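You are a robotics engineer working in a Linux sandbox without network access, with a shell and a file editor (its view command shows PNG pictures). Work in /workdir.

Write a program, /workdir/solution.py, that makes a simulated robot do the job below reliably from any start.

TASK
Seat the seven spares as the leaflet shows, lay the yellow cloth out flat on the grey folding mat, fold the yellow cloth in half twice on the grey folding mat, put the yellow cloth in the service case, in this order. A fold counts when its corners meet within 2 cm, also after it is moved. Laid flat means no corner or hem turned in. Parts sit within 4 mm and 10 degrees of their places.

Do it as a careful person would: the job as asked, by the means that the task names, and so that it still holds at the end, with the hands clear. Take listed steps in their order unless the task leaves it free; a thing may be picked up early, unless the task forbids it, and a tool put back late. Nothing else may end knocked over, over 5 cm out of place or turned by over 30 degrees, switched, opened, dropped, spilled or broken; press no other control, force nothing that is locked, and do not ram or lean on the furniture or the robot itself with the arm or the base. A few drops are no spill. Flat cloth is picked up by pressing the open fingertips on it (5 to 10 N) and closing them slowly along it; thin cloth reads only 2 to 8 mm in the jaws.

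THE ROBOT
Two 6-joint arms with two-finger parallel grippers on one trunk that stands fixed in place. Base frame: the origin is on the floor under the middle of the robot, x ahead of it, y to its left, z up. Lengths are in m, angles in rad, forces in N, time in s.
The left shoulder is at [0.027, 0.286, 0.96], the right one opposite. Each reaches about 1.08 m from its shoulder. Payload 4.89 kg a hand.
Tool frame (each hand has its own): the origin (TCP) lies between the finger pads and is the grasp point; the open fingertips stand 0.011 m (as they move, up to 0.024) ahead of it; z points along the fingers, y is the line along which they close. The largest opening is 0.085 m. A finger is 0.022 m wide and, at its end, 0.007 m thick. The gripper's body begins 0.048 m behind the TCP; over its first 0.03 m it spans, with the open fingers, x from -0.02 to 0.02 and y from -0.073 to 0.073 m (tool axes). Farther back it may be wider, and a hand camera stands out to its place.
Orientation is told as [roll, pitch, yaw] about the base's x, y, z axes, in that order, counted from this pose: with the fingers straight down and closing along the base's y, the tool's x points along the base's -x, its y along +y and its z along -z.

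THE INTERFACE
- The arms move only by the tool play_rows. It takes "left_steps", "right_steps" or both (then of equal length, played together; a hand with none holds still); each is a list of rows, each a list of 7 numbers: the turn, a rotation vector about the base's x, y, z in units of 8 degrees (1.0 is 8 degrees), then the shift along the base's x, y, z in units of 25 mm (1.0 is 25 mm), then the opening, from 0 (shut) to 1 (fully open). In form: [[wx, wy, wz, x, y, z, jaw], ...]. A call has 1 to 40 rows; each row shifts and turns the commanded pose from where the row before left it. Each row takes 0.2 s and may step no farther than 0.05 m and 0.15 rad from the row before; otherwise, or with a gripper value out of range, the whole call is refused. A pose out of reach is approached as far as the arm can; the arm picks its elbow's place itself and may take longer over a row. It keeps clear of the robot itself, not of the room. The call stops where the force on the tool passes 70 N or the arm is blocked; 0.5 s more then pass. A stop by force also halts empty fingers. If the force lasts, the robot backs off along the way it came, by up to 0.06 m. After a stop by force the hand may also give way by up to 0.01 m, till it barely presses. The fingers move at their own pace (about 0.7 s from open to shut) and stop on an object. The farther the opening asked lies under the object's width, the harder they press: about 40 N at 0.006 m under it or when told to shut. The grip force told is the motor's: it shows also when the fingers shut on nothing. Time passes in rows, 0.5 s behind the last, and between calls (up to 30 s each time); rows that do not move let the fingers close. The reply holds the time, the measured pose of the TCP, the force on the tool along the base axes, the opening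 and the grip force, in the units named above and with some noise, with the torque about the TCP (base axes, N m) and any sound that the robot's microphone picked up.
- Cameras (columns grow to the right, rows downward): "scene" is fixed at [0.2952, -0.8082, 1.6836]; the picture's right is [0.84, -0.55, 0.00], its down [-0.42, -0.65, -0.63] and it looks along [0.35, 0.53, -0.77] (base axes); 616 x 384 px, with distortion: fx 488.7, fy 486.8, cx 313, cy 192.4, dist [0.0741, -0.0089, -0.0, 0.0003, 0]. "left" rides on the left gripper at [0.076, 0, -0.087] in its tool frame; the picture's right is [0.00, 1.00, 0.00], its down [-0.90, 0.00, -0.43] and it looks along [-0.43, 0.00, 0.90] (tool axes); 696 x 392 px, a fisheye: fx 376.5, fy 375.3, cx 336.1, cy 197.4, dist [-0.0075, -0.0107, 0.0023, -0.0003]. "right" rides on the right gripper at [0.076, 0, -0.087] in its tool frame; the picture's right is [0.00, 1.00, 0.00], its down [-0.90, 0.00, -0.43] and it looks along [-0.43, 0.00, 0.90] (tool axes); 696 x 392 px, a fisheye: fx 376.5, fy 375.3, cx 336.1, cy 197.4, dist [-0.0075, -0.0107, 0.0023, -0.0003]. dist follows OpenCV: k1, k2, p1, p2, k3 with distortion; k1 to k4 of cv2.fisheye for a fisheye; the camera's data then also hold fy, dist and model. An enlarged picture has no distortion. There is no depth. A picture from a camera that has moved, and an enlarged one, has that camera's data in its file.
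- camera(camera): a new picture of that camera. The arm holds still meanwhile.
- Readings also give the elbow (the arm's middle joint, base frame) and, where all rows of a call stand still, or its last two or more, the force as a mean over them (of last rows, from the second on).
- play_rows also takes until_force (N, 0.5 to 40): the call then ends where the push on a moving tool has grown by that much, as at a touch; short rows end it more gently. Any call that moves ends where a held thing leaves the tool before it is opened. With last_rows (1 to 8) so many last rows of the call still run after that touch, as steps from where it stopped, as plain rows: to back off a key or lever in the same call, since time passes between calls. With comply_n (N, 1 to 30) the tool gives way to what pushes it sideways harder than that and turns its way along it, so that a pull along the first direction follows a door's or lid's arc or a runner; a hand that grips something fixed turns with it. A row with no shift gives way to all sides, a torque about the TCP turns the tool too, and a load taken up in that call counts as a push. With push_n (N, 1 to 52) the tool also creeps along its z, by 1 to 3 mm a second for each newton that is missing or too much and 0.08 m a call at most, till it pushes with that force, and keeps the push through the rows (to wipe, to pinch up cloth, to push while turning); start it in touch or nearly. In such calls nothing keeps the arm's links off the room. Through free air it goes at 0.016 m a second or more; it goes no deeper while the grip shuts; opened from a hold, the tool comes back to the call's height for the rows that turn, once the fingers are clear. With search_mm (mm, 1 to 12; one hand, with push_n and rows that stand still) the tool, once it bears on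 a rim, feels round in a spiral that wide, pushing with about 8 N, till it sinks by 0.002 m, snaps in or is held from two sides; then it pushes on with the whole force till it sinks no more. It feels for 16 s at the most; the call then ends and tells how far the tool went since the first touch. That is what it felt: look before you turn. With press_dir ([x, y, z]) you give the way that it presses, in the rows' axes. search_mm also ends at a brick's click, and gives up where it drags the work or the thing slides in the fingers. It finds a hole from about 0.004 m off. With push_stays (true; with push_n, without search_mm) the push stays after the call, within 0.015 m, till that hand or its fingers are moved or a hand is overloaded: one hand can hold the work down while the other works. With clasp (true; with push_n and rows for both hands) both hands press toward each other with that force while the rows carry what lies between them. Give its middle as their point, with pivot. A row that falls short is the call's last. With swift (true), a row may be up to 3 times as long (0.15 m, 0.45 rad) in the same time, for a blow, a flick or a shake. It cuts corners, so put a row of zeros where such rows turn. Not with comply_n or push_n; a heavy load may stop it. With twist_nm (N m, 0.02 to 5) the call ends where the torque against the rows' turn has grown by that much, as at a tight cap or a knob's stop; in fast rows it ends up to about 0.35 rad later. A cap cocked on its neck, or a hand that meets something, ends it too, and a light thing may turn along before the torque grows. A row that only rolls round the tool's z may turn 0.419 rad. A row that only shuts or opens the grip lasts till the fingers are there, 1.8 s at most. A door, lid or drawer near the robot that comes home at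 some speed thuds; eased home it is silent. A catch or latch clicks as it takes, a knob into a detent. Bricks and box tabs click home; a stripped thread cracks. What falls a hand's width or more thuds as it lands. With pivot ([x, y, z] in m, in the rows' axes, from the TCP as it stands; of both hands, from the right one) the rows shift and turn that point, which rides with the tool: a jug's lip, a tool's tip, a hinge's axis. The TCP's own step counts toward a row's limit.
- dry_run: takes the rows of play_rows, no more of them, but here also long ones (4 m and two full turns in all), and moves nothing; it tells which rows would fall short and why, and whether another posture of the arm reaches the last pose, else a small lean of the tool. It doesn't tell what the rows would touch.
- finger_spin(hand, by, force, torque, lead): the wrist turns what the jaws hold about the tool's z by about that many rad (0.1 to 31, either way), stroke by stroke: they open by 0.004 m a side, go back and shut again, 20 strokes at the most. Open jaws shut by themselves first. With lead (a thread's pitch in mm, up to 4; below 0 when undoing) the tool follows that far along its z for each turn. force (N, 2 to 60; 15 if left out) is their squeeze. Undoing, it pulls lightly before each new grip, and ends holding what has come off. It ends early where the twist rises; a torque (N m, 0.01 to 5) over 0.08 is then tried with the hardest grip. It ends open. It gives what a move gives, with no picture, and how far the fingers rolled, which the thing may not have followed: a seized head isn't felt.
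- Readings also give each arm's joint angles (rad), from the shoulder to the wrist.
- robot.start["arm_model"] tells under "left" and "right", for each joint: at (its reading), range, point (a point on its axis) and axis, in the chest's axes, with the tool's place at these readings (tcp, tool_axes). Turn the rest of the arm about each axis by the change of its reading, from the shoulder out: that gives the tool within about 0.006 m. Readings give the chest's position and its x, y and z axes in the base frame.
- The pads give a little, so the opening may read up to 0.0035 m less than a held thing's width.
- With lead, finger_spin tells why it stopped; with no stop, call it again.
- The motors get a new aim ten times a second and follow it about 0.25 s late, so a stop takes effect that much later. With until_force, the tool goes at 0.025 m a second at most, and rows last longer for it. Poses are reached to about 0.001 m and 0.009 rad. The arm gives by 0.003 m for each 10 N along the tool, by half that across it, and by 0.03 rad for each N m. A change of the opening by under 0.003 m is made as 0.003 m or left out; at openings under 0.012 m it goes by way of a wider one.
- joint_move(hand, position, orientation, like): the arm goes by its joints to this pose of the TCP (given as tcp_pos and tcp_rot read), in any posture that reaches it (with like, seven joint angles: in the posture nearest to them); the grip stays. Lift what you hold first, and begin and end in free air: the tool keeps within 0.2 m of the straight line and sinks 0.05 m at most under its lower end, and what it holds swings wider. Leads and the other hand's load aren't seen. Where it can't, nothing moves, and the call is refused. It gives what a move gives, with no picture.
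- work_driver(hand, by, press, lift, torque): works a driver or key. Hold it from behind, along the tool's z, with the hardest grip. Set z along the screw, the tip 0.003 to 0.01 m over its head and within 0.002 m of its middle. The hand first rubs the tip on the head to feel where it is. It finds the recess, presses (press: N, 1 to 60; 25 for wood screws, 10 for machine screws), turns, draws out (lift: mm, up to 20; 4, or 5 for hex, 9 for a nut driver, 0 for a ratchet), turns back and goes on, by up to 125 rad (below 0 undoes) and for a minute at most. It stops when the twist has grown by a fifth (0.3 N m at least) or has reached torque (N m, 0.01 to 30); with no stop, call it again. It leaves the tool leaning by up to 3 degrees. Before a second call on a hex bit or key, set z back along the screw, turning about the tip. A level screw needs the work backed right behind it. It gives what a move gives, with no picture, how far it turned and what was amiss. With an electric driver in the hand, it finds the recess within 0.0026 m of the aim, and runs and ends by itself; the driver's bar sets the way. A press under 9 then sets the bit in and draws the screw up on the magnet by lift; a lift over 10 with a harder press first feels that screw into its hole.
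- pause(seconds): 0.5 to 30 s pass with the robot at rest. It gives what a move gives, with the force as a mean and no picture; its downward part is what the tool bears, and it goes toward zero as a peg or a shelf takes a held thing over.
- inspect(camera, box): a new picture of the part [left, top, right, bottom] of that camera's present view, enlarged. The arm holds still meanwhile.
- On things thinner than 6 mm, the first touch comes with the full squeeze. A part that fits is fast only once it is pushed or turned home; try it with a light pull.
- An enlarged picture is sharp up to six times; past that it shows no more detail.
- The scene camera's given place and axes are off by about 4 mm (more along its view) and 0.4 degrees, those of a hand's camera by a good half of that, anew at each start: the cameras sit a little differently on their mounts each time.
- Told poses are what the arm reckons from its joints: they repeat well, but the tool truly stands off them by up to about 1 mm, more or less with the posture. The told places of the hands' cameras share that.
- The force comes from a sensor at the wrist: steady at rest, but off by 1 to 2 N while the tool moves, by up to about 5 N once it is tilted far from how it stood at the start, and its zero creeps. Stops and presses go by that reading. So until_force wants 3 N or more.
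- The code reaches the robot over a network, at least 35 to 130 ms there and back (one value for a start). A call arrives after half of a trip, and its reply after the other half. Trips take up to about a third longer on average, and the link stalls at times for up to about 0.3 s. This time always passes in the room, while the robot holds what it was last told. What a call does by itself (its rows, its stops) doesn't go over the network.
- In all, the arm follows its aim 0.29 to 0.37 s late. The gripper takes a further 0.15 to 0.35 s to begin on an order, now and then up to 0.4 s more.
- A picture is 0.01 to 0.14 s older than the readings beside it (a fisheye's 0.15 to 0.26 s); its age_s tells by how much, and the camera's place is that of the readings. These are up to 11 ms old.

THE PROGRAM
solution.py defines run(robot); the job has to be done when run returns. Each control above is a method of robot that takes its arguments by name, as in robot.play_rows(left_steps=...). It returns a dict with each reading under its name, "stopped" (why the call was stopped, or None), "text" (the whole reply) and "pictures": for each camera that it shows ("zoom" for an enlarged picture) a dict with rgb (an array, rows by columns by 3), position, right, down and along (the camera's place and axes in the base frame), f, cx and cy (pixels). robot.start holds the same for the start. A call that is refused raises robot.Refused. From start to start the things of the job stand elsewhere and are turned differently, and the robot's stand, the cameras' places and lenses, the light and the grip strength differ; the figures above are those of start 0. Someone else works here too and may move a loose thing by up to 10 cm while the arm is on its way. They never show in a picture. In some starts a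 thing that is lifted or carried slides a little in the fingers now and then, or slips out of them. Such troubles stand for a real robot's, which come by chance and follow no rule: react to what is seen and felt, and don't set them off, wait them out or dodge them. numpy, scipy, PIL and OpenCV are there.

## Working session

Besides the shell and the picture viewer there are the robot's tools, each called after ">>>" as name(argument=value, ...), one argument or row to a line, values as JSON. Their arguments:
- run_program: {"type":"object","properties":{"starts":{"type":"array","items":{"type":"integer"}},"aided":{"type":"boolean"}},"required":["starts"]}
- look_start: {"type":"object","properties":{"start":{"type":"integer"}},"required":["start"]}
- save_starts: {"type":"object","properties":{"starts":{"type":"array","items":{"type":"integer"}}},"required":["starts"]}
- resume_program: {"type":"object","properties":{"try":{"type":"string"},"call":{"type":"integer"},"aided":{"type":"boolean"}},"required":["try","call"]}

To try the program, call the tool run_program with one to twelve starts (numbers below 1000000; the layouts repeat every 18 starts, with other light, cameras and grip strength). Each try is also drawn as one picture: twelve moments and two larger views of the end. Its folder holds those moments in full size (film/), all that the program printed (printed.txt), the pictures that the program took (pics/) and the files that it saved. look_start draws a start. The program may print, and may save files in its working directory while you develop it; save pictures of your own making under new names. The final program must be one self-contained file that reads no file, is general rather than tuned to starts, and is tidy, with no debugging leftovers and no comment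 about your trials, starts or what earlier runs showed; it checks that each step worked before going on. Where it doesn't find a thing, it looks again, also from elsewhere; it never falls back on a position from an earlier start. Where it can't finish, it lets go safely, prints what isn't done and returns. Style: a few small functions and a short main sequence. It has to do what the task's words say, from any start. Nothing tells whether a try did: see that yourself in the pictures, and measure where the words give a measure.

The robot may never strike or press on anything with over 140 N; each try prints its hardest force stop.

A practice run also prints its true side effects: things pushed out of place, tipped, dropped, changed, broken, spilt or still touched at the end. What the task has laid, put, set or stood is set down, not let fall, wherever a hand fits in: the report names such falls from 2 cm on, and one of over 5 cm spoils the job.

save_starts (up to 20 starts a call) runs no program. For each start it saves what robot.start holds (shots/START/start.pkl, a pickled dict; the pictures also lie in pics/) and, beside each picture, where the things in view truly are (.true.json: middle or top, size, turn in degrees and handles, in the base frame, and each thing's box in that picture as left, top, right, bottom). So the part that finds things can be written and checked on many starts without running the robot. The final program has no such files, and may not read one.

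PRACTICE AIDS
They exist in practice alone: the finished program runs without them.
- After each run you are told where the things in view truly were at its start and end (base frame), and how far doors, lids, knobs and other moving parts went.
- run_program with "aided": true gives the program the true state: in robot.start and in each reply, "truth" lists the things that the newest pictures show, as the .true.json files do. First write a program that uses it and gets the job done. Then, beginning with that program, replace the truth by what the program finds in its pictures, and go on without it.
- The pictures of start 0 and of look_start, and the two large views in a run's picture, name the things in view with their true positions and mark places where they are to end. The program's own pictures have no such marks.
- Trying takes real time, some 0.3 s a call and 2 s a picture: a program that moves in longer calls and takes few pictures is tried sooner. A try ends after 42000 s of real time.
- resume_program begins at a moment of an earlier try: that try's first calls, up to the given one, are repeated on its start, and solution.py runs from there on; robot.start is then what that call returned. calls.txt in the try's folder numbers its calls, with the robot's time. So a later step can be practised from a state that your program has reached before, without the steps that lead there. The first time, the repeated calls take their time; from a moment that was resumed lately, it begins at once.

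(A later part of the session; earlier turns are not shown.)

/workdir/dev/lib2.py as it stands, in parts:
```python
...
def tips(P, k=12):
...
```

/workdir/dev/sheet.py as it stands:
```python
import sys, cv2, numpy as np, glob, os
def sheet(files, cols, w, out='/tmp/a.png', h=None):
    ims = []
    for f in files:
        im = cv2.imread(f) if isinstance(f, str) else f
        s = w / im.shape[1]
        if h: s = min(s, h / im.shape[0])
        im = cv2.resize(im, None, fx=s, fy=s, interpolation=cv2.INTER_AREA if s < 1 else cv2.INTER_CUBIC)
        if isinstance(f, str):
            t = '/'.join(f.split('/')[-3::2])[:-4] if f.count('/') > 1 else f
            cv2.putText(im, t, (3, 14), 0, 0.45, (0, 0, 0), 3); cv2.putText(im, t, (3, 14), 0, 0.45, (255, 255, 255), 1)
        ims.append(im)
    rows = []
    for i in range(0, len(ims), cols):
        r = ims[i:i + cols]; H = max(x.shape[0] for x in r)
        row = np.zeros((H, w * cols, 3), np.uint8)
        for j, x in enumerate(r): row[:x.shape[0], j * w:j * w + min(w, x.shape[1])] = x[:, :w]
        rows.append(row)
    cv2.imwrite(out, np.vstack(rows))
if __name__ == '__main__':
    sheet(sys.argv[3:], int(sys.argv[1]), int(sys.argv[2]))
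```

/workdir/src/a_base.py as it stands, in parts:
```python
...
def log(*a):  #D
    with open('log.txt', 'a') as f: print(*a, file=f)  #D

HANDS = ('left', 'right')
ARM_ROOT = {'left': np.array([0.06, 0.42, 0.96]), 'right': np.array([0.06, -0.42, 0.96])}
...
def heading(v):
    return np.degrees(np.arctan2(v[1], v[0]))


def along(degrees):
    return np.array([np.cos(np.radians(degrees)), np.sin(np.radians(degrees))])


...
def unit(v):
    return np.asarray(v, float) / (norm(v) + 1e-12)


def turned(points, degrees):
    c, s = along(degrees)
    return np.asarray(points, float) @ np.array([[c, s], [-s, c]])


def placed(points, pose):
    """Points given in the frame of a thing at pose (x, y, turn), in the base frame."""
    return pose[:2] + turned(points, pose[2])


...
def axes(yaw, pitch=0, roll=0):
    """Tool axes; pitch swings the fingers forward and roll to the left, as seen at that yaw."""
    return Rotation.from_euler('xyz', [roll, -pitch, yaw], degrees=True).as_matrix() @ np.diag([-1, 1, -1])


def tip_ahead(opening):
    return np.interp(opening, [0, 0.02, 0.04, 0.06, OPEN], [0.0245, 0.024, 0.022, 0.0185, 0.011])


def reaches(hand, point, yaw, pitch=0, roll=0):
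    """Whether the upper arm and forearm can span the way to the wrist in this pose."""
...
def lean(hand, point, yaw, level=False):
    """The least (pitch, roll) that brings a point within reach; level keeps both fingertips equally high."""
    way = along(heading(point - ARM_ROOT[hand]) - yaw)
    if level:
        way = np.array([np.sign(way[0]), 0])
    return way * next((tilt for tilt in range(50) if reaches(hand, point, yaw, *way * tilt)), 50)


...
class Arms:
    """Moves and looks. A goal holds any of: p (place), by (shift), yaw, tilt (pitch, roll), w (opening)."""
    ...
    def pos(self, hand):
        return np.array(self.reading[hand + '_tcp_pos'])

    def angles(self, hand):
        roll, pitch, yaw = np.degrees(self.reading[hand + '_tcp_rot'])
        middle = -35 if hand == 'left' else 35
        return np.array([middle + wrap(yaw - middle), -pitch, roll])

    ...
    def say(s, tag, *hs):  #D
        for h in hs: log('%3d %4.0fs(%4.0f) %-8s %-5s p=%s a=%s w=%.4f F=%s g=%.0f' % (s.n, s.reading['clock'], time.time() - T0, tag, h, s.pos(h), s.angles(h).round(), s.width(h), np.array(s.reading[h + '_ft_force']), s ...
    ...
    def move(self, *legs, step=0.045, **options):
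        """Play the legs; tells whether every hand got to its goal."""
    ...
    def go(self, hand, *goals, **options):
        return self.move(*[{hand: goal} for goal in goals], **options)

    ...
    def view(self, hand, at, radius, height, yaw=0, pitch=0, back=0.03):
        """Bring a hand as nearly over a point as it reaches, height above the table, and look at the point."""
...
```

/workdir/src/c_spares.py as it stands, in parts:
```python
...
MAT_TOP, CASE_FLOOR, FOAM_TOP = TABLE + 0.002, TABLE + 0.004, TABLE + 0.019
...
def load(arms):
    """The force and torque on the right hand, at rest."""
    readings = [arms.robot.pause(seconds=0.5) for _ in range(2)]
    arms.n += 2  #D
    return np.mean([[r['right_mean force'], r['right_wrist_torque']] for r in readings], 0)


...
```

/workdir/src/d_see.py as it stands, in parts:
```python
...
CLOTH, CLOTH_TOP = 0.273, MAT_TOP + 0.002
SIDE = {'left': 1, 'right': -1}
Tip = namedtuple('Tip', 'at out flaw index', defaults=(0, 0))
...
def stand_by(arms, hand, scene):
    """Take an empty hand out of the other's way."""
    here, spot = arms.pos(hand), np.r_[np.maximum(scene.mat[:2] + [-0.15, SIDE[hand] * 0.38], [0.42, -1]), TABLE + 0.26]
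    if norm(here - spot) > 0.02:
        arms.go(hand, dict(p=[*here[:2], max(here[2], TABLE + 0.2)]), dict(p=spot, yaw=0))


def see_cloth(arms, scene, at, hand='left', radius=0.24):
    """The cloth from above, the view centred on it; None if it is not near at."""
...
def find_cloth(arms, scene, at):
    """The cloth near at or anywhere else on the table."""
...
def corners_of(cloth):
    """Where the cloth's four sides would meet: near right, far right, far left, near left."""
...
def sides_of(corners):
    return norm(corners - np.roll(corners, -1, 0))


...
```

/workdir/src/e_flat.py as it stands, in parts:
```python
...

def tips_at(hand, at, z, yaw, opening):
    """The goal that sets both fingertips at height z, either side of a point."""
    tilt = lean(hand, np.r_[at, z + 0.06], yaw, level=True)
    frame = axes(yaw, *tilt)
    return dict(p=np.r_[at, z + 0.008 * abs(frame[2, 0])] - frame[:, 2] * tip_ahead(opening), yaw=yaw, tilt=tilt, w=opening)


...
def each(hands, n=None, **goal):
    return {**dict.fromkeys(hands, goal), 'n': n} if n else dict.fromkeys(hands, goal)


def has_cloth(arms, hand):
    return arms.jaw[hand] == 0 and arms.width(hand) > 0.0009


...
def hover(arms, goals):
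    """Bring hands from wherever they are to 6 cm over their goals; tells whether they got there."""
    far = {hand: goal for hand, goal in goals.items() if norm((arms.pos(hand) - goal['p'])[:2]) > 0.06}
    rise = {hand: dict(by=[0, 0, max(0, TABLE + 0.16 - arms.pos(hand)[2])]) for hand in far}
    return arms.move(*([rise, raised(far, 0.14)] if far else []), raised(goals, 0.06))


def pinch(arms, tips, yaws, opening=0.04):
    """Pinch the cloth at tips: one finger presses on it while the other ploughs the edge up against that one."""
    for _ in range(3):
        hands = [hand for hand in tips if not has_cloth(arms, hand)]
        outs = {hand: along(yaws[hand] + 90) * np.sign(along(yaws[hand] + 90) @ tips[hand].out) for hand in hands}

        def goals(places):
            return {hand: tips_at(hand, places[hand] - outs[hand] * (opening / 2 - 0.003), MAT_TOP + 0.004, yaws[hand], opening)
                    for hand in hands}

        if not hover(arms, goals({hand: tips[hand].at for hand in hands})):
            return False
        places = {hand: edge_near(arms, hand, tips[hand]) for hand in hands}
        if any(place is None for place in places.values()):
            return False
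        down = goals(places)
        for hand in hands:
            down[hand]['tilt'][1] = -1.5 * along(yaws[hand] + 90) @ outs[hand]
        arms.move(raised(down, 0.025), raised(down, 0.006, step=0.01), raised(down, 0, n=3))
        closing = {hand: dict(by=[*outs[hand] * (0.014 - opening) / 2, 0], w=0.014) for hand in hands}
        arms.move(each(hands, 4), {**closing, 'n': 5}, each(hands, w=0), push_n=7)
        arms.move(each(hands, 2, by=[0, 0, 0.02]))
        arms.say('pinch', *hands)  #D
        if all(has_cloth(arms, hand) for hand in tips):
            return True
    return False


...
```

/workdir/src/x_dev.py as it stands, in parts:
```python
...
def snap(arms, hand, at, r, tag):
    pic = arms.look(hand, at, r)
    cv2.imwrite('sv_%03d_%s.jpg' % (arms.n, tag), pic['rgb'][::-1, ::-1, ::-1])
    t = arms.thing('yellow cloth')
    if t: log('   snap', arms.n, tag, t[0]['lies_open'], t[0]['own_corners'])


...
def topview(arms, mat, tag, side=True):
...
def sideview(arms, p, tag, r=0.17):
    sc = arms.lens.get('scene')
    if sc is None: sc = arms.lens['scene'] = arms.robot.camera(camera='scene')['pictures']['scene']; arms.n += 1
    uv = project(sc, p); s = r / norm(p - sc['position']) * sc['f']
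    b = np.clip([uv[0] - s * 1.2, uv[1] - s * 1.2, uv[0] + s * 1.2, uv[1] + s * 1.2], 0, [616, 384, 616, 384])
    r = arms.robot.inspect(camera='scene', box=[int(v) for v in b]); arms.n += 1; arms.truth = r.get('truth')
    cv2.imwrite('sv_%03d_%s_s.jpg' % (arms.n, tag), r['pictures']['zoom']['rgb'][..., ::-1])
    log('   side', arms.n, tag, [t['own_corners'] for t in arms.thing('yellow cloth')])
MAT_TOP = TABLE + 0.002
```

View /workdir/start0/pics/000_scene.png

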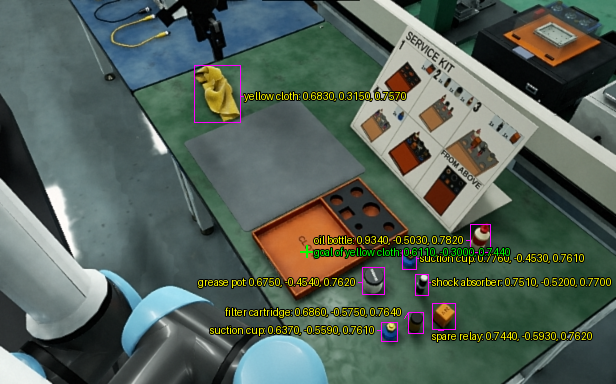

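```bash
cd /workdir && python3 -c "
import pickle,glob
pic,tr,mid=pickle.load(open('runs/031_start0/sv_112_left.pkl','rb'))
print(tr)
print({k:(v.shape if k=='rgb' else v) for k,v in pic.items()})
"
for d in runs/031_*; do echo == $d; python3 -c "
import pickle,sys
m=pickle.load(open('$d/scene.pkl','rb')); print(m[0].round(3), m[2].round(3))"; grep -E "cloth [0-9]|dents" $d/log.txt | awk '/cloth/{c=$0} /dents/{print c; print $0}' | cut -c1-200 | head -4; done; sed -n 108,114p runs/031_start0/calls.txt
```

```text
{'name': 'yellow cloth', 'centre': [0.672, 0.028, 0.743], 'corners': [[0.812, 0.149, 0.746], [0.542, 0.176, 0.747], [0.528, -0.1, 0.743], [0.8, -0.115, 0.754]], 'top_z': 0.754, 'own_corners': [[0.542, 0.176, 0.747], [0.812, 0.149, 0.746], [0.8, -0.115, 0.754], [0.528, -0.1, 0.743]], 'lies_open': 1.0}
{'position': array([0.51922001, 0.01490836, 1.22860265]), 'right': array([ 1.33244128e-03,  9.99999829e-01, -6.54268006e-04]), 'down': array([ 8.99667988e-01, -8.74123988e-04,  4.36678608e-01]), 'along': array([ 0.43667823, -0.00103339, -0.89966766]), 'f': 651.3, 'cx': 348.2, 'cy': 470.8, 'age_s': 0.185, 'rgb': (696, 696, 3)}
== runs/031_start0
[ 0.688 -0.006  0.082] [ 0.668 -0.302  0.006]
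   cloth 112 left area 1.02 1.0 [[0.542, 0.176, 0.747], [0.812, 0.149, 0.746], [0.8, -0.115, 0.754], [0.528, -0.1, 0.743]]
   dents [2.9 2.9 6.9 1.6] [0.7 0.9 0.7 0.8] sides [0.277 0.277 0.277 0.274] diag [0.387 0.394]
   cloth 128 left area 1.01 1.0 [[0.816, 0.142, 0.743], [0.55, 0.149, 0.751], [0.539, -0.118, 0.743], [0.804, -0.113, 0.76]]
   dents [3.8 9.2 9.1 8.7] [0.7 0.8 0.5 1. ] sides [0.279 0.277 0.272 0.275] diag [0.389 0.391]
== runs/031_start1
[0.789 0.143 0.008] [ 0.771 -0.149 -0.003]
   cloth 222 left area 0.98 0.96 [[0.906, 0.041, 0.758], [0.646, 0.06, 0.759], [0.644, 0.307, 0.757], [0.886, 0.275, 0.743]]
   dents [18.3 -0.4 22.6 10.6] [0.4 1.3 0.4 1.5] sides [0.276 0.268 0.276 0.269] diag [0.382 0.388]
   cloth 233 left area 1.00 0.99 [[0.907, 0.041, 0.758], [0.641, 0.054, 0.753], [0.646, 0.315, 0.757], [0.886, 0.276, 0.743]]
   dents [10.9  0.8 27.1  6.1] [0.7 1.4 1.  1.1] sides [0.275 0.275 0.278 0.272] diag [0.391 0.387]
== runs/031_start13
[0.738 0.193 0.189] [ 0.718 -0.101 -0.249]
   cloth 102 left area 1.00 0.99 [[0.871, 0.34, 0.743], [0.871, 0.078, 0.743], [0.609, 0.054, 0.743], [0.602, 0.321, 0.752]]
   dents [ 2.3 16.1  1.4 11.9] [0.4 1.  0.4 1.8] sides [0.272 0.273 0.278 0.276] diag [0.387 0.39 ]
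   cloth 111 left area 1.00 0.99 [[0.871, 0.34, 0.743], [0.871, 0.078, 0.743], [0.609, 0.054, 0.743], [0.601, 0.322, 0.751]]
   dents [ 2.2 14.8  1.2 10.7] [0.7 0.9 0.5 1.4] sides [0.271 0.273 0.278 0.276] diag [0.386 0.39 ]
== runs/031_start14
[ 0.688  0.193 -0.093] [ 0.67  -0.1    0.116]
   cloth 108 left area 0.97 0.95 [[0.819, 0.337, 0.753], [0.553, 0.344, 0.748], [0.541, 0.07, 0.743], [0.802, 0.095, 0.743]]
   dents [4.  6.6 1.9 4. ] [1.  4.4 0.5 0.9] sides [0.252 0.272 0.276 0.275] diag [0.393 0.367]
   cloth 124 left area 0.99 0.98 [[0.54, 0.356, 0.743], [0.808, 0.347, 0.745], [0.811, 0.084, 0.753], [0.552, 0.098, 0.759]]
   dents [13.4  1.  12.6  5.3] [1.5 0.7 0.5 1.7] sides [0.274 0.274 0.277 0.269] diag [0.38  0.393]
== runs/031_start16
[ 0.787  0.094 -0.004] [ 0.769 -0.2   -0.091]
   cloth 260 left area 0.92 0.91 [[0.713, -0.06, 0.758], [0.92, 0.017, 0.756], [0.902, 0.254, 0.743], [0.645, 0.195, 0.753]]
   dents [15.5 12.7  4.2 14.5] [0.7 2.1 1.4 3. ] sides [0.239 0.266 0.275 0.277] diag [0.383 0.363]
   cloth 271 left area 0.95 0.94 [[0.7, -0.067, 0.757], [0.929, 0.007, 0.747], [0.912, 0.239, 0.743], [0.647, 0.197, 0.754]]
   dents [ 8.1 28.4  6.2 12. ] [1.2 4.  1.1 2.7] sides [0.259 0.274 0.269 0.273] diag [0.375 0.385]
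== runs/031_start17
[ 0.489  0.143 -0.054] [ 0.47  -0.151 -0.004]
== runs/031_start3
[0.788 0.092 0.145] [ 0.769 -0.201  0.181]
   cloth 96 left area 0.89 0.86 [[0.917, 0.261, 0.744], [0.665, 0.167, 0.743], [0.753, -0.088, 0.743], [0.87, 0.012, 0.743]]
   dents [46.7  0.4 27.9  3.4] [29.  10.5  0.6  3.1] sides [0.232 0.246 0.296 0.318] diag [0.441 0.307]
   cloth 109 left area 0.89 0.86 [[0.917, 0.261, 0.744], [0.665, 0.167, 0.743], [0.753, -0.088, 0.743], [0.87, 0.012, 0.743]]
   dents [46.7  0.7 27.9  3.3] [28.9 10.6  0.5  3.3] sides [0.231 0.247 0.296 0.318] diag [0.441 0.308]
== runs/031_start5
[ 0.687  0.093 -0.036] [ 0.67  -0.201 -0.056]
   cloth 105 left area 0.87 0.86 [[0.533, -0.016, 0.773], [0.546, 0.223, 0.747], [0.807, 0.212, 0.754], [0.796, 0.015, 0.75]]
   dents [ 4.4 -0.4  3.3  5.6] [3.  0.3 2.6 1.1] sides [0.277 0.222 0.272 0.252] diag [0.367 0.357]
   cloth 121 left area 0.88 0.87 [[0.812, -0.043, 0.749], [0.795, 0.219, 0.753], [0.527, 0.218, 0.743], [0.564, -0.026, 0.743]]
   dents [12.8 -1.9  6.2 11.5] [2.3 0.7 1.4 3.7] sides [0.254 0.235 0.282 0.253] diag [0.355 0.369]
== runs/031_start8
[ 0.787 -0.007 -0.025] [ 0.77  -0.299 -0.122]
   cloth 171 left area 0.89 0.87 [[0.658, 0.177, 0.743], [0.914, 0.166, 0.743], [0.938, -0.048, 0.757], [0.671, -0.06, 0.743]]
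   dents [6.2 3.6 6.4 3.8] [0.4 2.3 3.6 0.2] sides [0.274 0.238 0.279 0.242] diag [0.363 0.369]
   cloth 187 left area 0.92 0.9 [[0.9, 0.134, 0.757], [0.645, 0.132, 0.743], [0.639, -0.119, 0.743], [0.903, -0.108, 0.761]]
   dents [ 4.2  6.4 -2.9  7.6] [0.6 0.8 0.8 0.7] sides [0.274 0.242 0.276 0.254] diag [0.368 0.373]
== runs/031_start9
[ 0.687  0.042 -0.029] [ 0.67  -0.25   0.021]
   cloth 148 left area 1.00 0.97 [[0.81, 0.18, 0.759], [0.542, 0.179, 0.746], [0.549, -0.095, 0.743], [0.807, -0.067, 0.763]]
   dents [ 5.3 10.1  0.8  4.2] [0.7 1.  1.1 1.3] sides [0.276 0.269 0.276 0.272] diag [0.391 0.383]
   cloth 155 left area 1.00 0.98 [[0.81, 0.18, 0.759], [0.542, 0.179, 0.746], [0.549, -0.095, 0.743], [0.812, -0.075, 0.749]]
   dents [ 4.9 12.   0.8  3.8] [1.5 1.2 0.9 1.1] sides [0.278 0.273 0.275 0.271] diag [0.389 0.386]
108 209.9 s play_rows
109 213.9 s play_rows
110 216.9 s play_rows
111 217.9 s pause
112 218.0 s inspect
113 223.6 s play_rows
114 224.6 s pause
```

```bash
cd /workdir && ls runs/029_start2 runs/030_start2 && python3 dev/sheet.py 3 520 $(ls runs/029_start2/sv_*.jpg | tail -4) $(ls runs/030_start2/sv_*.jpg | tail -2)
```

```text
runs/029_start2:
calls.txt
film
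film.png
log.txt
pics
printed.txt
solution.py
sv_009_mid_s.jpg
sv_011_over_s.jpg
sv_016_fold1.jpg
sv_016_fold1.pkl
sv_017_fold1_s.jpg

runs/030_start2:
calls.txt
film
film.png
log.txt
pics
printed.txt
solution.py
sv_006_init.jpg
sv_010_in.jpg
sv_013_sw.jpg
sv_016_sw.jpg
sv_019_sw.jpg
sv_022_press.jpg
sv_025_up.jpg
sv_027_wait.jpg
sv_032_press.jpg
sv_035_up.jpg
```

View /tmp/a.png

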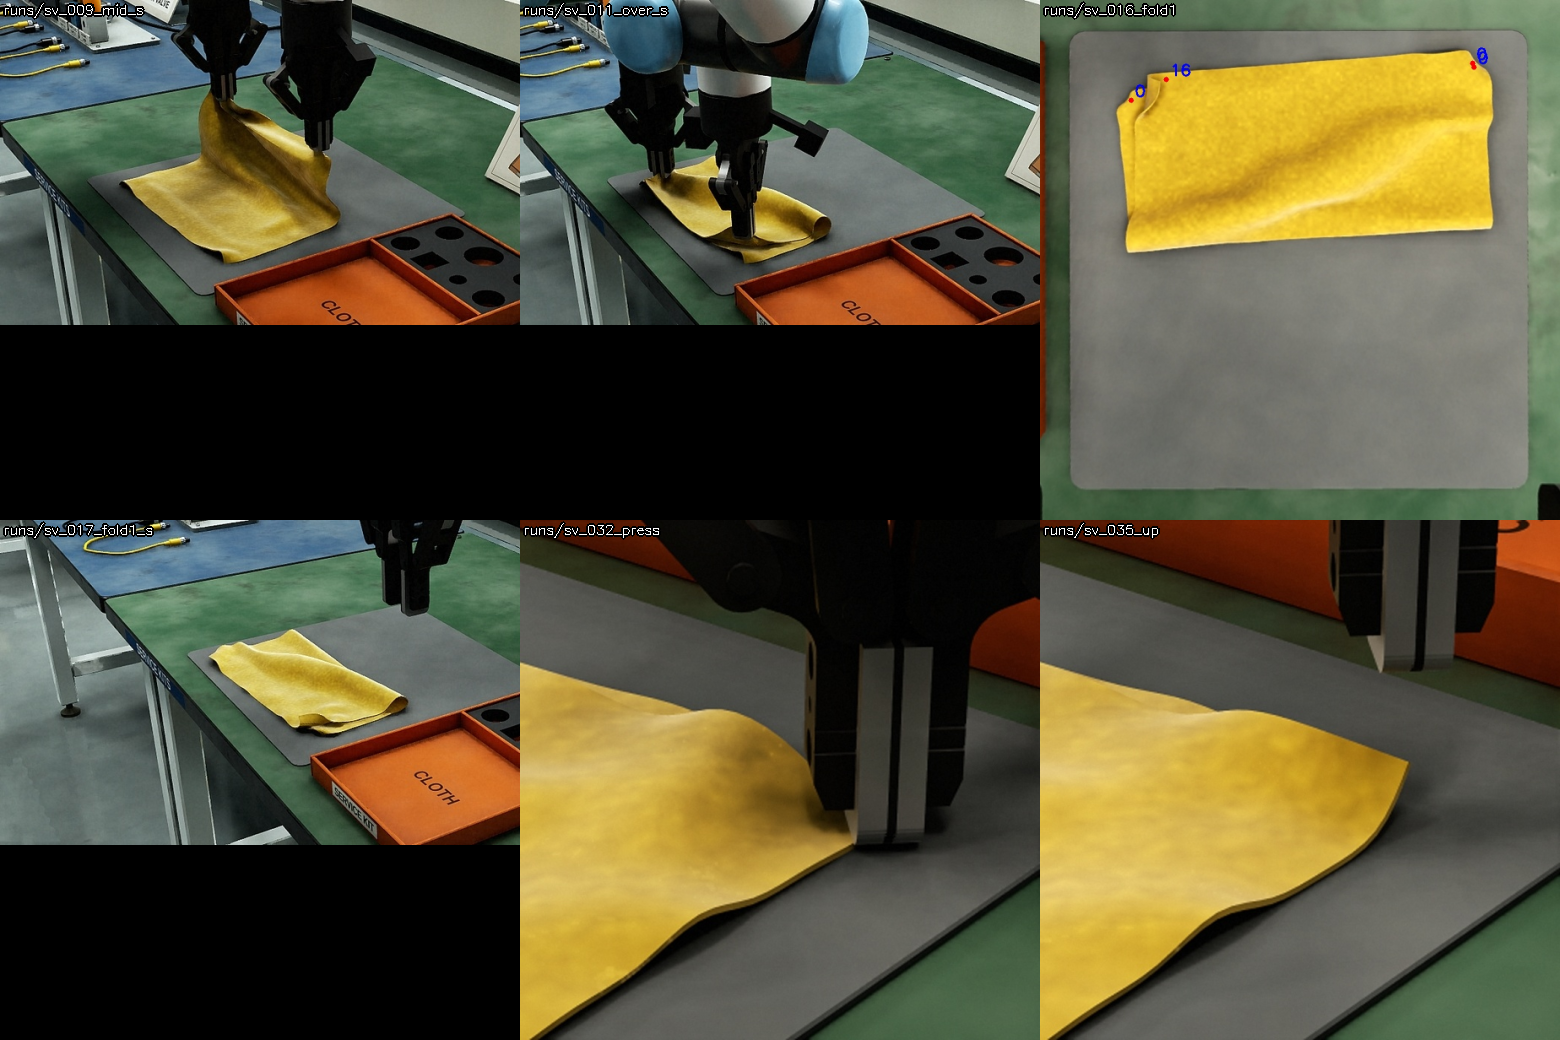

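```bash
cd /workdir && cat >> src/x_dev.py <<'EOF'


def resumed(robot, state):
    arms = Arms(robot)
    mat, leaflet, case, mount = state
    arms.mount = {h: np.array(m) for h, m in mount.items()}
    return arms, SimpleNamespace(mat=np.array(mat), leaflet=np.array(leaflet), case=np.array(case), loose=[], filled=7)
EOF
cat > dev/state.py <<'EOF'
import pickle, sys, numpy as np
m = pickle.load(open('runs/%s/scene.pkl' % sys.argv[1], 'rb'))
open('src/state.py', 'w').write('\nSTATE = %r\n' % ((m[0].tolist(), m[1].tolist(), m[2].tolist(), {h: v.tolist() for h, v in m[3].items()}),))
EOF
python3 dev/state.py 031_start0
cat > src/m_y1.py <<'EOF'


def rolled_at(hand, at, z, yaw, way, roll, opening=0):
    """Fingertips at a point, the hand leaning by roll toward way."""
    side = np.sign(along(yaw + 90) @ way)
    frame = axes(yaw, 0, -side * roll)
    return dict(p=np.r_[at, z + 0.007 * np.sin(np.radians(abs(roll)))] - frame[:, 2] * tip_ahead(opening), yaw=yaw, tilt=(0, -side * roll), w=opening)


def run(robot):
    arms, scene = resumed(robot, STATE)
    cloth = find_cloth(arms, scene, scene.mat)
    nr, fr, fl, nl = corners_of(cloth)
    g = 0.06 / CLOTH
    src = dict(left=fl + g * (fr - fl), right=fr + g * (fl - fr)); dst = dict(left=nl + g * (nr - nl), right=nr + g * (nl - nr))
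    out = turned(unit(fl - fr), -90)
    yaws = {h: heading(out) - 90 * s for h, s in SIDE.items()}
    ok = pinch(arms, {h: Tip(src[h], out) for h in HANDS}, yaws)
    for h in HANDS: snap(arms, h, arms.pos(h) - [0, 0, 0.02], 0.05, 'grip' + h)
    mid = np.r_[(nr + fl) / 2, 0.78]
    sideview(arms, mid, 'grip', 0.15)
    d = 0.037
    a = {h: src[h] - out * d for h in HANDS}; b = {h: dst[h] + out * d for h in HANDS}
    def at(f, z, roll):
        return {h: rolled_at(h, a[h] + f * (b[h] - a[h]), MAT_TOP + z, yaws[h], -out, roll) for h in HANDS}
    arms.move(at(0.2, 0.065, 0), at(0.5, 0.09, 15), step=0.02)
    sideview(arms, mid, 'mid', 0.15)
    arms.move(at(0.8, 0.05, 35), at(1, 0.015, 45), step=0.015); arms.say('over', *HANDS)
    sideview(arms, mid, 'over', 0.15)
    for h in HANDS: snap(arms, h, np.r_[b[h], 0.76], 0.07, 'over' + h)
    arms.move(each(HANDS, w=0.012), each(HANDS, by=[*(-out * 0.04), 0.015]), each(HANDS, by=[*(-out * 0.02), 0.06]), step=0.01)
    sideview(arms, mid, 'rel', 0.15)
    topview(arms, scene.mat, 'fold1')
EOF
cat > b.sh <<'EOF'
#!/bin/bash
./build.sh a_base.py b_see.py c_spares.py d_see.py e_flat.py $( [ -f src/f_fold.py ] && echo f_fold.py ) x_dev.py state.py "$@"
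EOF
chmod +x b.sh; ./b.sh m_y1.py
```

```text
1252 solution.py
```

>>> resume_program(
  try="031_start0",
  call=112,
  aided=true,
)

```text
start 0: the program ran to its end; ended at 261 s after 34 calls; force stops 0; side effects: none; picture: runs/032_start0/film.png
truly, at the start (base frame, m): oil bottle middle [0.934, -0.503, 0.782], turned -118.0 degrees; grease pot middle [0.675, -0.454, 0.762], turned -106.0 degrees; filter cartridge middle [0.686, -0.575, 0.764], turned 101.0 degrees; spare relay middle [0.744, -0.593, 0.762], turned -172.0 degrees; shock absorber middle [0.751, -0.52, 0.77], turned -180.0 degrees; suction cup middle [0.637, -0.559, 0.761], turned 163.0 degrees; suction cup middle [0.776, -0.453, 0.761], turned 144.0 degrees; yellow cloth middle [0.683, 0.315, 0.757], its own corners [[0.713, 0.378, 0.741], [0.668, 0.319, 0.741], [0.639, 0.185, 0.741], [0.685, 0.328, 0.776]], 21% lying open; grey folding mat top [0.688, -0.007, 0.742], turned -90.0 degrees; case top [0.611, -0.3, 0.744], turned -90.0 degrees
truly, at the end (base frame, m): oil bottle middle [0.934, -0.503, 0.782], turned -118.0 degrees; grease pot middle [0.675, -0.454, 0.762], turned -106.0 degrees; filter cartridge middle [0.686, -0.575, 0.764], turned 101.0 degrees; spare relay middle [0.744, -0.593, 0.762], turned -172.0 degrees; shock absorber middle [0.751, -0.52, 0.77], turned -180.0 degrees; suction cup middle [0.637, -0.559, 0.761], turned 163.0 degrees; suction cup middle [0.776, -0.453, 0.761], turned 144.0 degrees; yellow cloth middle [0.602, 0.033, 0.745], its own corners [[0.545, 0.177, 0.743], [0.556, 0.166, 0.761], [0.528, -0.095, 0.745], [0.529, -0.099, 0.744]], 51% lying open; grey folding mat top [0.688, -0.007, 0.742], turned -90.0 degrees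; case top [0.611, -0.3, 0.744], turned -90.0 degrees; service case middle [0.67, -0.3, 0.752], turned -90.0 degrees
```

```bash
cd /workdir && cut -c1-220 runs/032_start0/log.txt; python3 dev/sheet.py 4 400 $(ls runs/032_start0/sv_*.jpg)
```

```text
   cloth 5 left area 1.02 1.0 [[0.542, 0.176, 0.747], [0.812, 0.149, 0.746], [0.8, -0.115, 0.754], [0.528, -0.1, 0.743]]
   edge left 2.0 0.2
   edge right 0.0 -0.3
 13  239s( 466) pinch    left  p=[0.7853 0.0986 0.7826] a=[-93.  -0.  -2.] w=0.0025 F=[-0.1 -0.1 -0.6] g=40
 13  239s( 466) pinch    right p=[ 0.7733 -0.0561  0.7818] a=[87.  0.  1.] w=0.0028 F=[-0.4 -0.1  0.1] g=6
   snap 15 gripleft 0.92 [[0.545, 0.177, 0.746], [0.804, 0.14, 0.754], [0.796, -0.106, 0.77], [0.529, -0.099, 0.743]]
   snap 17 gripright 0.92 [[0.545, 0.177, 0.746], [0.804, 0.14, 0.753], [0.796, -0.107, 0.77], [0.529, -0.099, 0.743]]
   side 19 grip [[[0.545, 0.177, 0.746], [0.804, 0.14, 0.754], [0.796, -0.107, 0.77], [0.529, -0.099, 0.743]]]
   side 21 mid [[[0.545, 0.177, 0.746], [0.703, 0.138, 0.836], [0.681, -0.103, 0.85], [0.529, -0.099, 0.743]]]
 22  246s( 499) over     left  p=[0.5572 0.1155 0.7795] a=[-93.  -0.  45.] w=0.0025 F=[ 0.4 -0.1 -1.6] g=39
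 22  246s( 499) over     right p=[ 0.5488 -0.0382  0.7795] a=[ 87.   0. -45.] w=0.0028 F=[0.4 0.2 0.7] g=6
   side 23 over [[[0.545, 0.177, 0.746], [0.597, 0.15, 0.775], [0.562, -0.096, 0.782], [0.529, -0.099, 0.743]]]
   snap 25 overleft 0.51 [[0.545, 0.177, 0.746], [0.597, 0.15, 0.775], [0.562, -0.096, 0.781], [0.529, -0.099, 0.743]]
   snap 27 overright 0.51 [[0.545, 0.177, 0.746], [0.597, 0.15, 0.775], [0.562, -0.096, 0.781], [0.529, -0.099, 0.743]]
   side 29 rel [[[0.545, 0.177, 0.743], [0.556, 0.166, 0.761], [0.528, -0.095, 0.745], [0.529, -0.099, 0.744]]]
   top 33 fold1 0.51 [[0.545, 0.177, 0.743], [0.556, 0.166, 0.761], [0.528, -0.095, 0.745], [0.529, -0.099, 0.744]] sides [0.276 0.024 0.263 0.004] diag [0.273 0.267]
   side 34 fold1 [[[0.545, 0.177, 0.743], [0.556, 0.166, 0.761], [0.528, -0.095, 0.745], [0.529, -0.099, 0.744]]]
```

View /tmp/a.png

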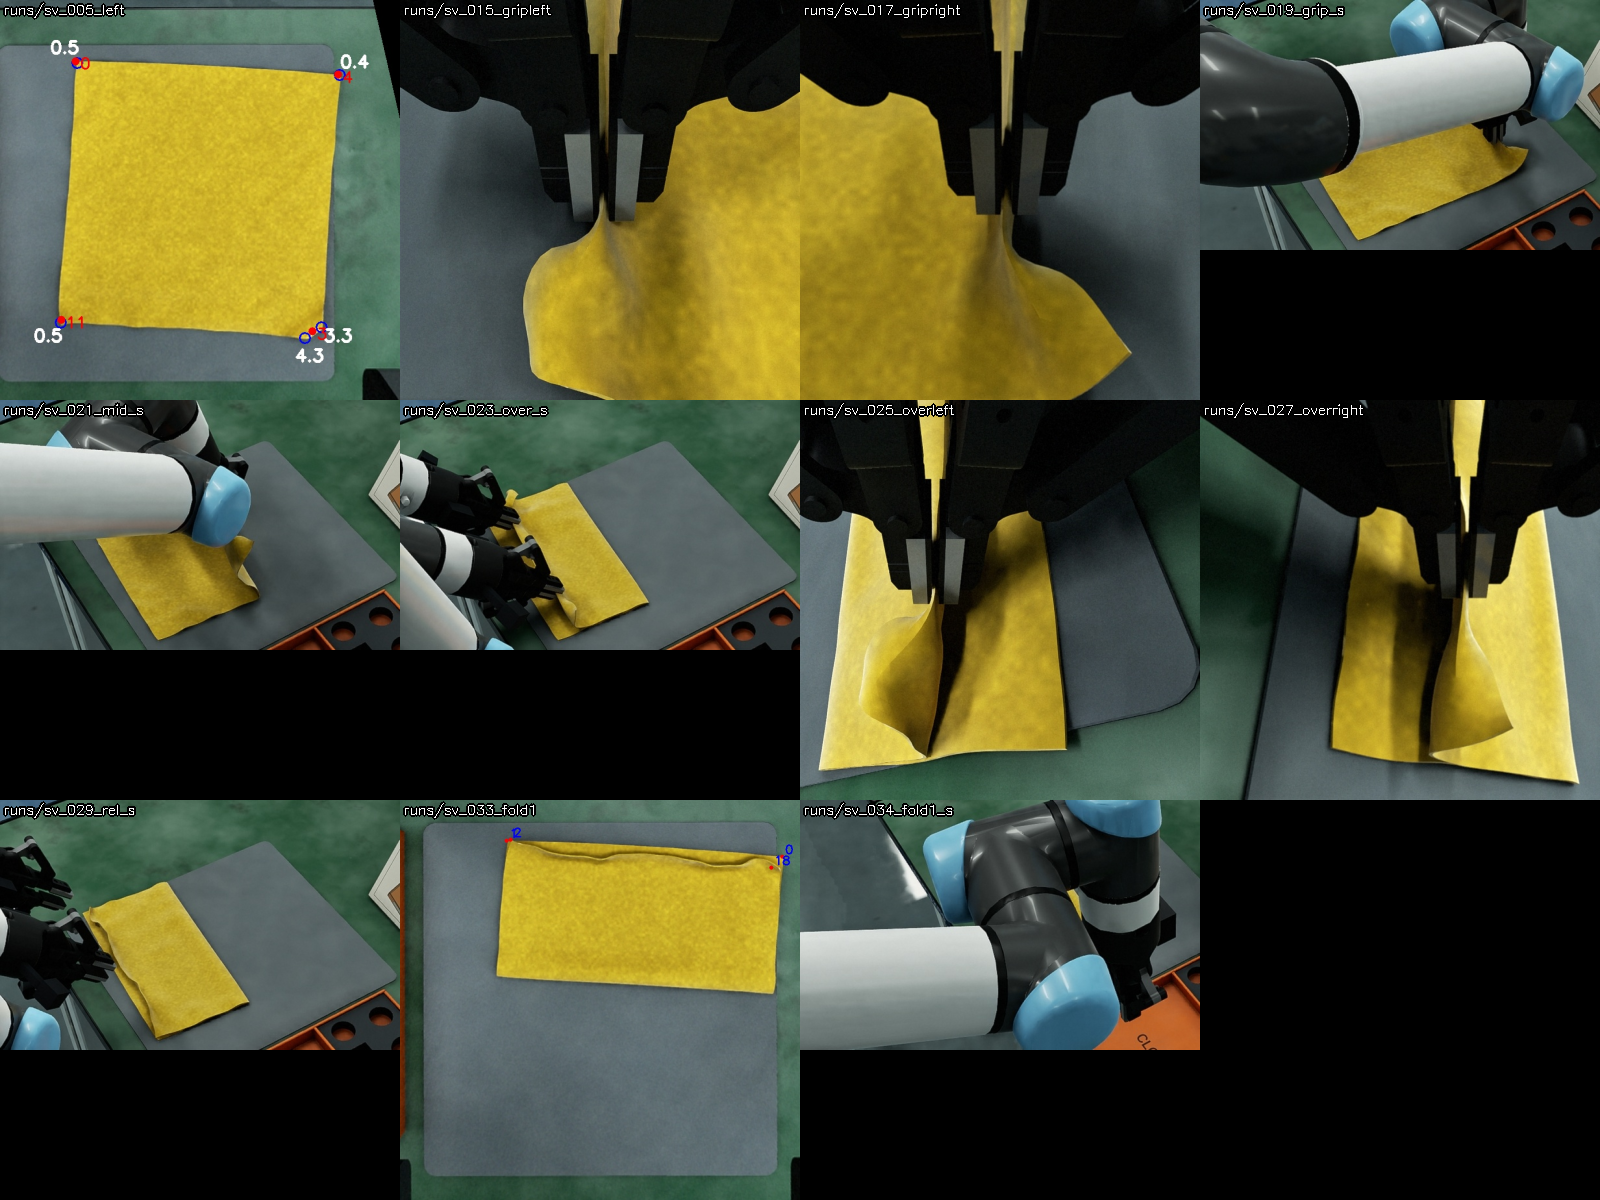

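```bash
cd /workdir && python3 - <<'EOF'
import re
s = open('src/e_flat.py').read()
s = s.replace('''def tips_at(hand, at, z, yaw, opening):
    """The goal that sets both fingertips at height z, either side of a point."""
    tilt = lean(hand, np.r_[at, z + 0.06], yaw, level=True)
    frame = axes(yaw, *tilt)
    return dict(p=np.r_[at, z + 0.008 * abs(frame[2, 0])] - frame[:, 2] * tip_ahead(opening), yaw=yaw, tilt=tilt, w=opening)
''', '''def tips_at(hand, at, z, yaw, opening, roll=0):
    """The goal that sets the fingertips at height z, either side of a point."""
    way = np.sign(along(yaw) @ (at - ARM_ROOT[hand][:2]))
    pitch = way * next((tilt for tilt in range(50) if reaches(hand, np.r_[at, z + 0.06], yaw, way * tilt, roll)), 50)
    frame = axes(yaw, pitch, roll)
    low = 0.008 * abs(frame[2, 0]) + 0.007 * abs(frame[2, 1])
    return dict(p=np.r_[at, z + low] - frame[:, 2] * tip_ahead(opening), yaw=yaw, tilt=(pitch, roll), w=opening)
''')
s = s.replace('def pinch(arms, tips, yaws, opening=0.04):', 'def pinch(arms, tips, yaws, layers=1, opening=0.04):')
s = s.replace('''            return {hand: tips_at(hand, places[hand] - outs[hand] * (opening / 2 - 0.003), MAT_TOP + 0.004, yaws[hand], opening)
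                    for hand in hands}''', '''            return {hand: tips_at(hand, places[hand] - outs[hand] * (opening / 2 - 0.003), MAT_TOP + 0.003 + 0.001 * layers,
                                  yaws[hand], opening, -1.5 * layers * along(yaws[hand] + 90) @ outs[hand]) for hand in hands}''')
s = s.replace('''        for hand in hands:
            down[hand]['tilt'][1] = -1.5 * along(yaws[hand] + 90) @ outs[hand]
''', '')
open('src/e_flat.py', 'w').write(s)
EOF
cat > src/f_fold.py <<'EOF'


# ---------------------------------------------------------------- folding and stowing the cloth

BITE = 0.037


def turn_over(arms, hems, targets, layers, roll=45):
    """Carry the pinched hems over onto their targets, leaning so that they come to lie the other way up."""
    yaws = {hand: arms.angles(hand)[0] for hand in hems}

    def at(part, z, roll):
        return {hand: tips_at(hand, hem.at - BITE * hem.out + part * (targets[hand] - hem.at + 2 * BITE * hem.out), MAT_TOP + z,
                              yaws[hand], 0, roll * np.sign(along(yaws[hand] + 90) @ hem.out)) for hand, hem in hems.items()}

    top = 0.004 * layers
    arms.move(at(0.2, 0.065, 0), at(0.5, 0.09, roll / 3), {**at(0.8, 0.05, roll * 0.8), 'step': 0.015}, {**at(1, top + 0.011, roll), 'step': 0.015}, step=0.02)
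    arms.say('over', *hems)  #D
    return all(has_cloth(arms, hand) for hand in hems)


def iron(arms, tips, layers, start=0.055):
    z = MAT_TOP + 0.002 * layers + 0.004
    def goals(out, dz):
        return {hand: tips_at(hand, tip.at + tip.out * out, z + dz, arms.angles(hand)[0], 0) for hand, tip in tips.items()}
    arms.move(goals(-start, 0.04), {**goals(-start, 0.002), 'step': 0.015}, {**goals(0.02, 0), 'step': 0.008}, each(tips, 2, by=[0, 0, 0.05]))
EOF
cat > src/m_y2.py <<'EOF'


def let_out(arms, way, hands):
    arms.move(each(hands, w=0.014), each(hands, by=[*(way * 0.04), 0.015]), each(hands, by=[*(way * 0.01), 0.04]), step=0.01)


def run(robot):
    arms, scene = resumed(robot, STATE)
    cloth = find_cloth(arms, scene, scene.mat)
    nr, fr, fl, nl = corners_of(cloth)
    g = 0.06 / CLOTH
    out = turned(unit(fl - fr), -90)
    hems = dict(left=Tip(fl + g * (fr - fl), out), right=Tip(fr + g * (fl - fr), out)); dst = dict(left=nl + g * (nr - nl), right=nr + g * (nl - nr))
    yaws = {h: heading(out) - 90 * s for h, s in SIDE.items()}
    pinch(arms, hems, yaws)
    turn_over(arms, hems, dst, 1)
    let_out(arms, -out, HANDS)
    iron(arms, {h: Tip(dst[h], -out) for h in HANDS}, 2)
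    topview(arms, scene.mat, 'iron', False)
    c = Tip(nl, unit(unit(nl - nr) - out))
    hover(arms, {'left': tips_at('left', c.at - 0.055 * c.out, 0.75, -135, 0)})
    iron(arms, {'left': c}, 2)
    topview(arms, scene.mat, 'corner', False)
    cloth = see_cloth(arms, scene, (nr + nl) / 2 + 0.07 * out)
    nr, fr, fl, nl = corners_of(cloth); log('sides', sides_of(corners_of(cloth)))
    stand_by(arms, 'left', scene)
    out = turned(unit(fl - nl), 90)
    hem = {'right': Tip(nl + 0.06 * unit(fl - nl), out)}; dst = {'right': nr + 0.06 * unit(fr - nr)}
    pinch(arms, hem, {'right': heading(out) - 90}, 2)
    snap(arms, 'right', arms.pos('right') - [0, 0, 0.02], 0.07, 'grip2')
    turn_over(arms, hem, dst, 2, 40)
    snap(arms, 'right', np.r_[dst['right'] + 0.04 * out, 0.76], 0.09, 'over2')
    let_out(arms, -out, ['right'])
    iron(arms, {'right': Tip(dst['right'], -out)}, 4)
    topview(arms, scene.mat, 'fold2')
    cloth = see_cloth(arms, scene, (nr + fl) / 2 - 0.07 * out)
    nr, fr, fl, nl = corners_of(cloth); log('sides', sides_of(corners_of(cloth)))
    stand_by(arms, 'left', scene)
    out = turned(unit(fr - nr), -90)
    hem = Tip(nr + 0.06 * unit(fr - nr), out)
    pinch(arms, {'right': hem}, {'right': heading(out) + 90}, 4)
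    snap(arms, 'right', arms.pos('right') - [0, 0, 0.02], 0.07, 'grip4')
    end = placed([-0.059 - 0.009, -0.069 + BITE], scene.case)
    arms.go('right', tips_at('right', hem.at - 0.07 * out, MAT_TOP + 0.08, 0, 0), tips_at('right', hem.at - 0.07 * out, MAT_TOP + 0.135, 0, 0), step=0.02)
    sideview(arms, arms.pos('right') - [0, 0, 0.07], 'hang', 0.12)
    arms.go('right', *[tips_at('right', end + [0, s], CASE_FLOOR + h, 0, 0) for s, h in ((0.09, 0.125), (0.06, 0.11), (0.03, 0.07), (0.01, 0.04), (0, 0.016))], step=0.015)
    sideview(arms, arms.pos('right') - [0, 0, 0.02], 'laid', 0.12)
    arms.go('right', dict(w=0.035), dict(by=[0, 0, 0.08]), step=0.015)
    pic = arms.view('right', np.r_[placed([-0.059, 0], scene.case), 0.75], 0.11, 0.2)
    snap(arms, 'right', np.r_[placed([-0.059, 0], scene.case), 0.75], 0.11, 'end')
EOF
./b.sh m_y2.py
```

```text
1295 solution.py
```

>>> resume_program(
  try="031_start0",
  call=112,
  aided=true,
)

```text
start 0: the program ran to its end; ended at 349 s after 71 calls; force stops 0; side effects: none; picture: runs/033_start0/film.png
truly, at the start (base frame, m): oil bottle middle [0.934, -0.503, 0.782], turned -118.0 degrees; grease pot middle [0.675, -0.454, 0.762], turned -106.0 degrees; filter cartridge middle [0.686, -0.575, 0.764], turned 101.0 degrees; spare relay middle [0.744, -0.593, 0.762], turned -172.0 degrees; shock absorber middle [0.751, -0.52, 0.77], turned -180.0 degrees; suction cup middle [0.637, -0.559, 0.761], turned 163.0 degrees; suction cup middle [0.776, -0.453, 0.761], turned 144.0 degrees; yellow cloth middle [0.683, 0.315, 0.757], its own corners [[0.713, 0.378, 0.741], [0.668, 0.319, 0.741], [0.639, 0.185, 0.741], [0.685, 0.328, 0.776]], 21% lying open; grey folding mat top [0.688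, -0.007, 0.742], turned -90.0 degrees; case top [0.611, -0.3, 0.744], turned -90.0 degrees
truly, at the end (base frame, m): oil bottle middle [0.934, -0.503, 0.782], turned -118.0 degrees; grease pot middle [0.675, -0.454, 0.762], turned -106.0 degrees; filter cartridge middle [0.686, -0.575, 0.764], turned 101.0 degrees; spare relay middle [0.744, -0.593, 0.762], turned -172.0 degrees; shock absorber middle [0.751, -0.52, 0.77], turned -180.0 degrees; suction cup middle [0.637, -0.559, 0.761], turned 163.0 degrees; suction cup middle [0.776, -0.453, 0.761], turned 144.0 degrees; yellow cloth middle [0.594, -0.276, 0.755], its own corners [[0.499, -0.199, 0.767], [0.56, -0.369, 0.753], [0.55, -0.375, 0.745], [0.576, -0.366, 0.745]], 33% lying open; grey folding mat top [0.688, -0.007, 0.742], turned -90.0 degrees; case top [0.611, -0.3, 0.744], turned -90.0 degrees; service case middle [0.67, -0.3, 0.752], turned -90.0 degrees; yellow plug middle [0.662, 0.664, 0.747], turned -90.0 degrees; leaflet middle [1.011, -0.241, 0.873], turned -93.0 degrees
```

```bash
cd /workdir && cut -c1-220 runs/033_start0/log.txt; python3 dev/sheet.py 4 400 $(ls runs/033_start0/sv_*.jpg | tail -n +2)
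```

```text
   cloth 5 left area 1.02 1.0 [[0.542, 0.176, 0.747], [0.812, 0.149, 0.746], [0.8, -0.115, 0.754], [0.528, -0.1, 0.743]]
   edge left 2.0 0.2
   edge right 0.0 -0.3
 13  239s(  40) pinch    left  p=[0.7853 0.0981 0.784 ] a=[-93.   0.  -2.] w=0.0028 F=[-0.1  0.  -0.6] g=7
 13  239s(  40) pinch    right p=[ 0.7751 -0.0574  0.7826] a=[87.  0.  2.] w=0.0025 F=[ 0.2  0.2 -0.8] g=40
 14  243s(  55) over     left  p=[0.5563 0.1149 0.7794] a=[-93.  -0.  45.] w=0.0028 F=[ 0.5 -0.4 -1.2] g=7
 14  243s(  55) over     right p=[ 0.5491 -0.0383  0.7796] a=[ 87.  -0. -45.] w=0.0025 F=[0.5 0.  0. ] g=40
   top 20 iron 0.53 [[0.545, 0.177, 0.743], [0.517, 0.166, 0.751], [0.496, -0.088, 0.741], [0.529, -0.1, 0.743]] sides [0.277 0.031 0.255 0.035] diag [0.269 0.266]
   top 26 corner 0.53 [[0.545, 0.177, 0.743], [0.517, 0.166, 0.751], [0.496, -0.088, 0.741], [0.529, -0.1, 0.743]] sides [0.277 0.031 0.255 0.035] diag [0.269 0.266]
   cloth 29 left area 0.53 0.53 [[0.545, 0.177, 0.743], [0.517, 0.166, 0.751], [0.496, -0.088, 0.741], [0.529, -0.1, 0.743]]
sides [0.1379 0.2803 0.1522 0.2712]
   edge right -1.6 0.5
  SHORT 36 right [ 0.576   0.1542  0.786  -2.5783  0.5157 -2.8075  0.    ] [0.575  0.1432 0.7802] [-2.4064  0.1146 -3.094 ] ["right joints allow a turn about the tool's z of: [2.269, -3.665]"]
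 36  292s( 106) pinch    right p=[0.575  0.1432 0.7802] a=[-2.  0. -3.] w=0.0101 F=[-0.4  0.  -0.7] g=34
   snap 38 grip2 0.5 [[0.546, 0.147, 0.758], [0.534, 0.166, 0.757], [0.496, -0.088, 0.741], [0.529, -0.1, 0.743]]
 39  298s( 118) over     right p=[ 0.5646 -0.0798  0.7842] a=[-2. -0. 40.] w=0.0101 F=[1.1 0.2 0. ] g=34
   snap 41 over2 0.33 [[0.499, 0.061, 0.743], [0.517, -0.057, 0.789], [0.496, -0.089, 0.741], [0.529, -0.1, 0.743]]
   top 47 fold2 0.33 [[0.5, 0.052, 0.744], [0.514, -0.088, 0.753], [0.496, -0.089, 0.741], [0.529, -0.1, 0.743]] sides [0.155 0.141 0.022 0.035] diag [0.141 0.022]
   side 49 fold2 [[[0.5, 0.052, 0.744], [0.514, -0.088, 0.753], [0.496, -0.089, 0.741], [0.529, -0.1, 0.743]]]
   cloth 52 left area 0.33 0.33 [[0.5, 0.052, 0.744], [0.514, -0.088, 0.753], [0.496, -0.089, 0.741], [0.529, -0.1, 0.743]]
sides [0.1535 0.148  0.1512 0.193 ]
   edge right 5.2 -1.0
 59  333s( 183) pinch    right p=[ 0.5608 -0.0766  0.7854] a=[-6.  0.  6.] w=0.0048 F=[-0.2  0.2 -0.6] g=9
   snap 61 grip4 0.28 [[0.5, 0.05, 0.745], [0.529, -0.075, 0.794], [0.517, -0.076, 0.788], [0.537, -0.071, 0.763]]
   side 63 hang [[[0.5, 0.057, 0.742], [0.533, -0.021, 0.909], [0.522, -0.022, 0.904], [0.542, -0.029, 0.88]]]
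   side 65 laid [[[0.499, -0.199, 0.767], [0.571, -0.322, 0.796], [0.56, -0.341, 0.79], [0.577, -0.334, 0.764]]]
   snap 71 end 0.33 [[0.499, -0.199, 0.767], [0.56, -0.369, 0.753], [0.55, -0.375, 0.745], [0.576, -0.366, 0.745]]
```

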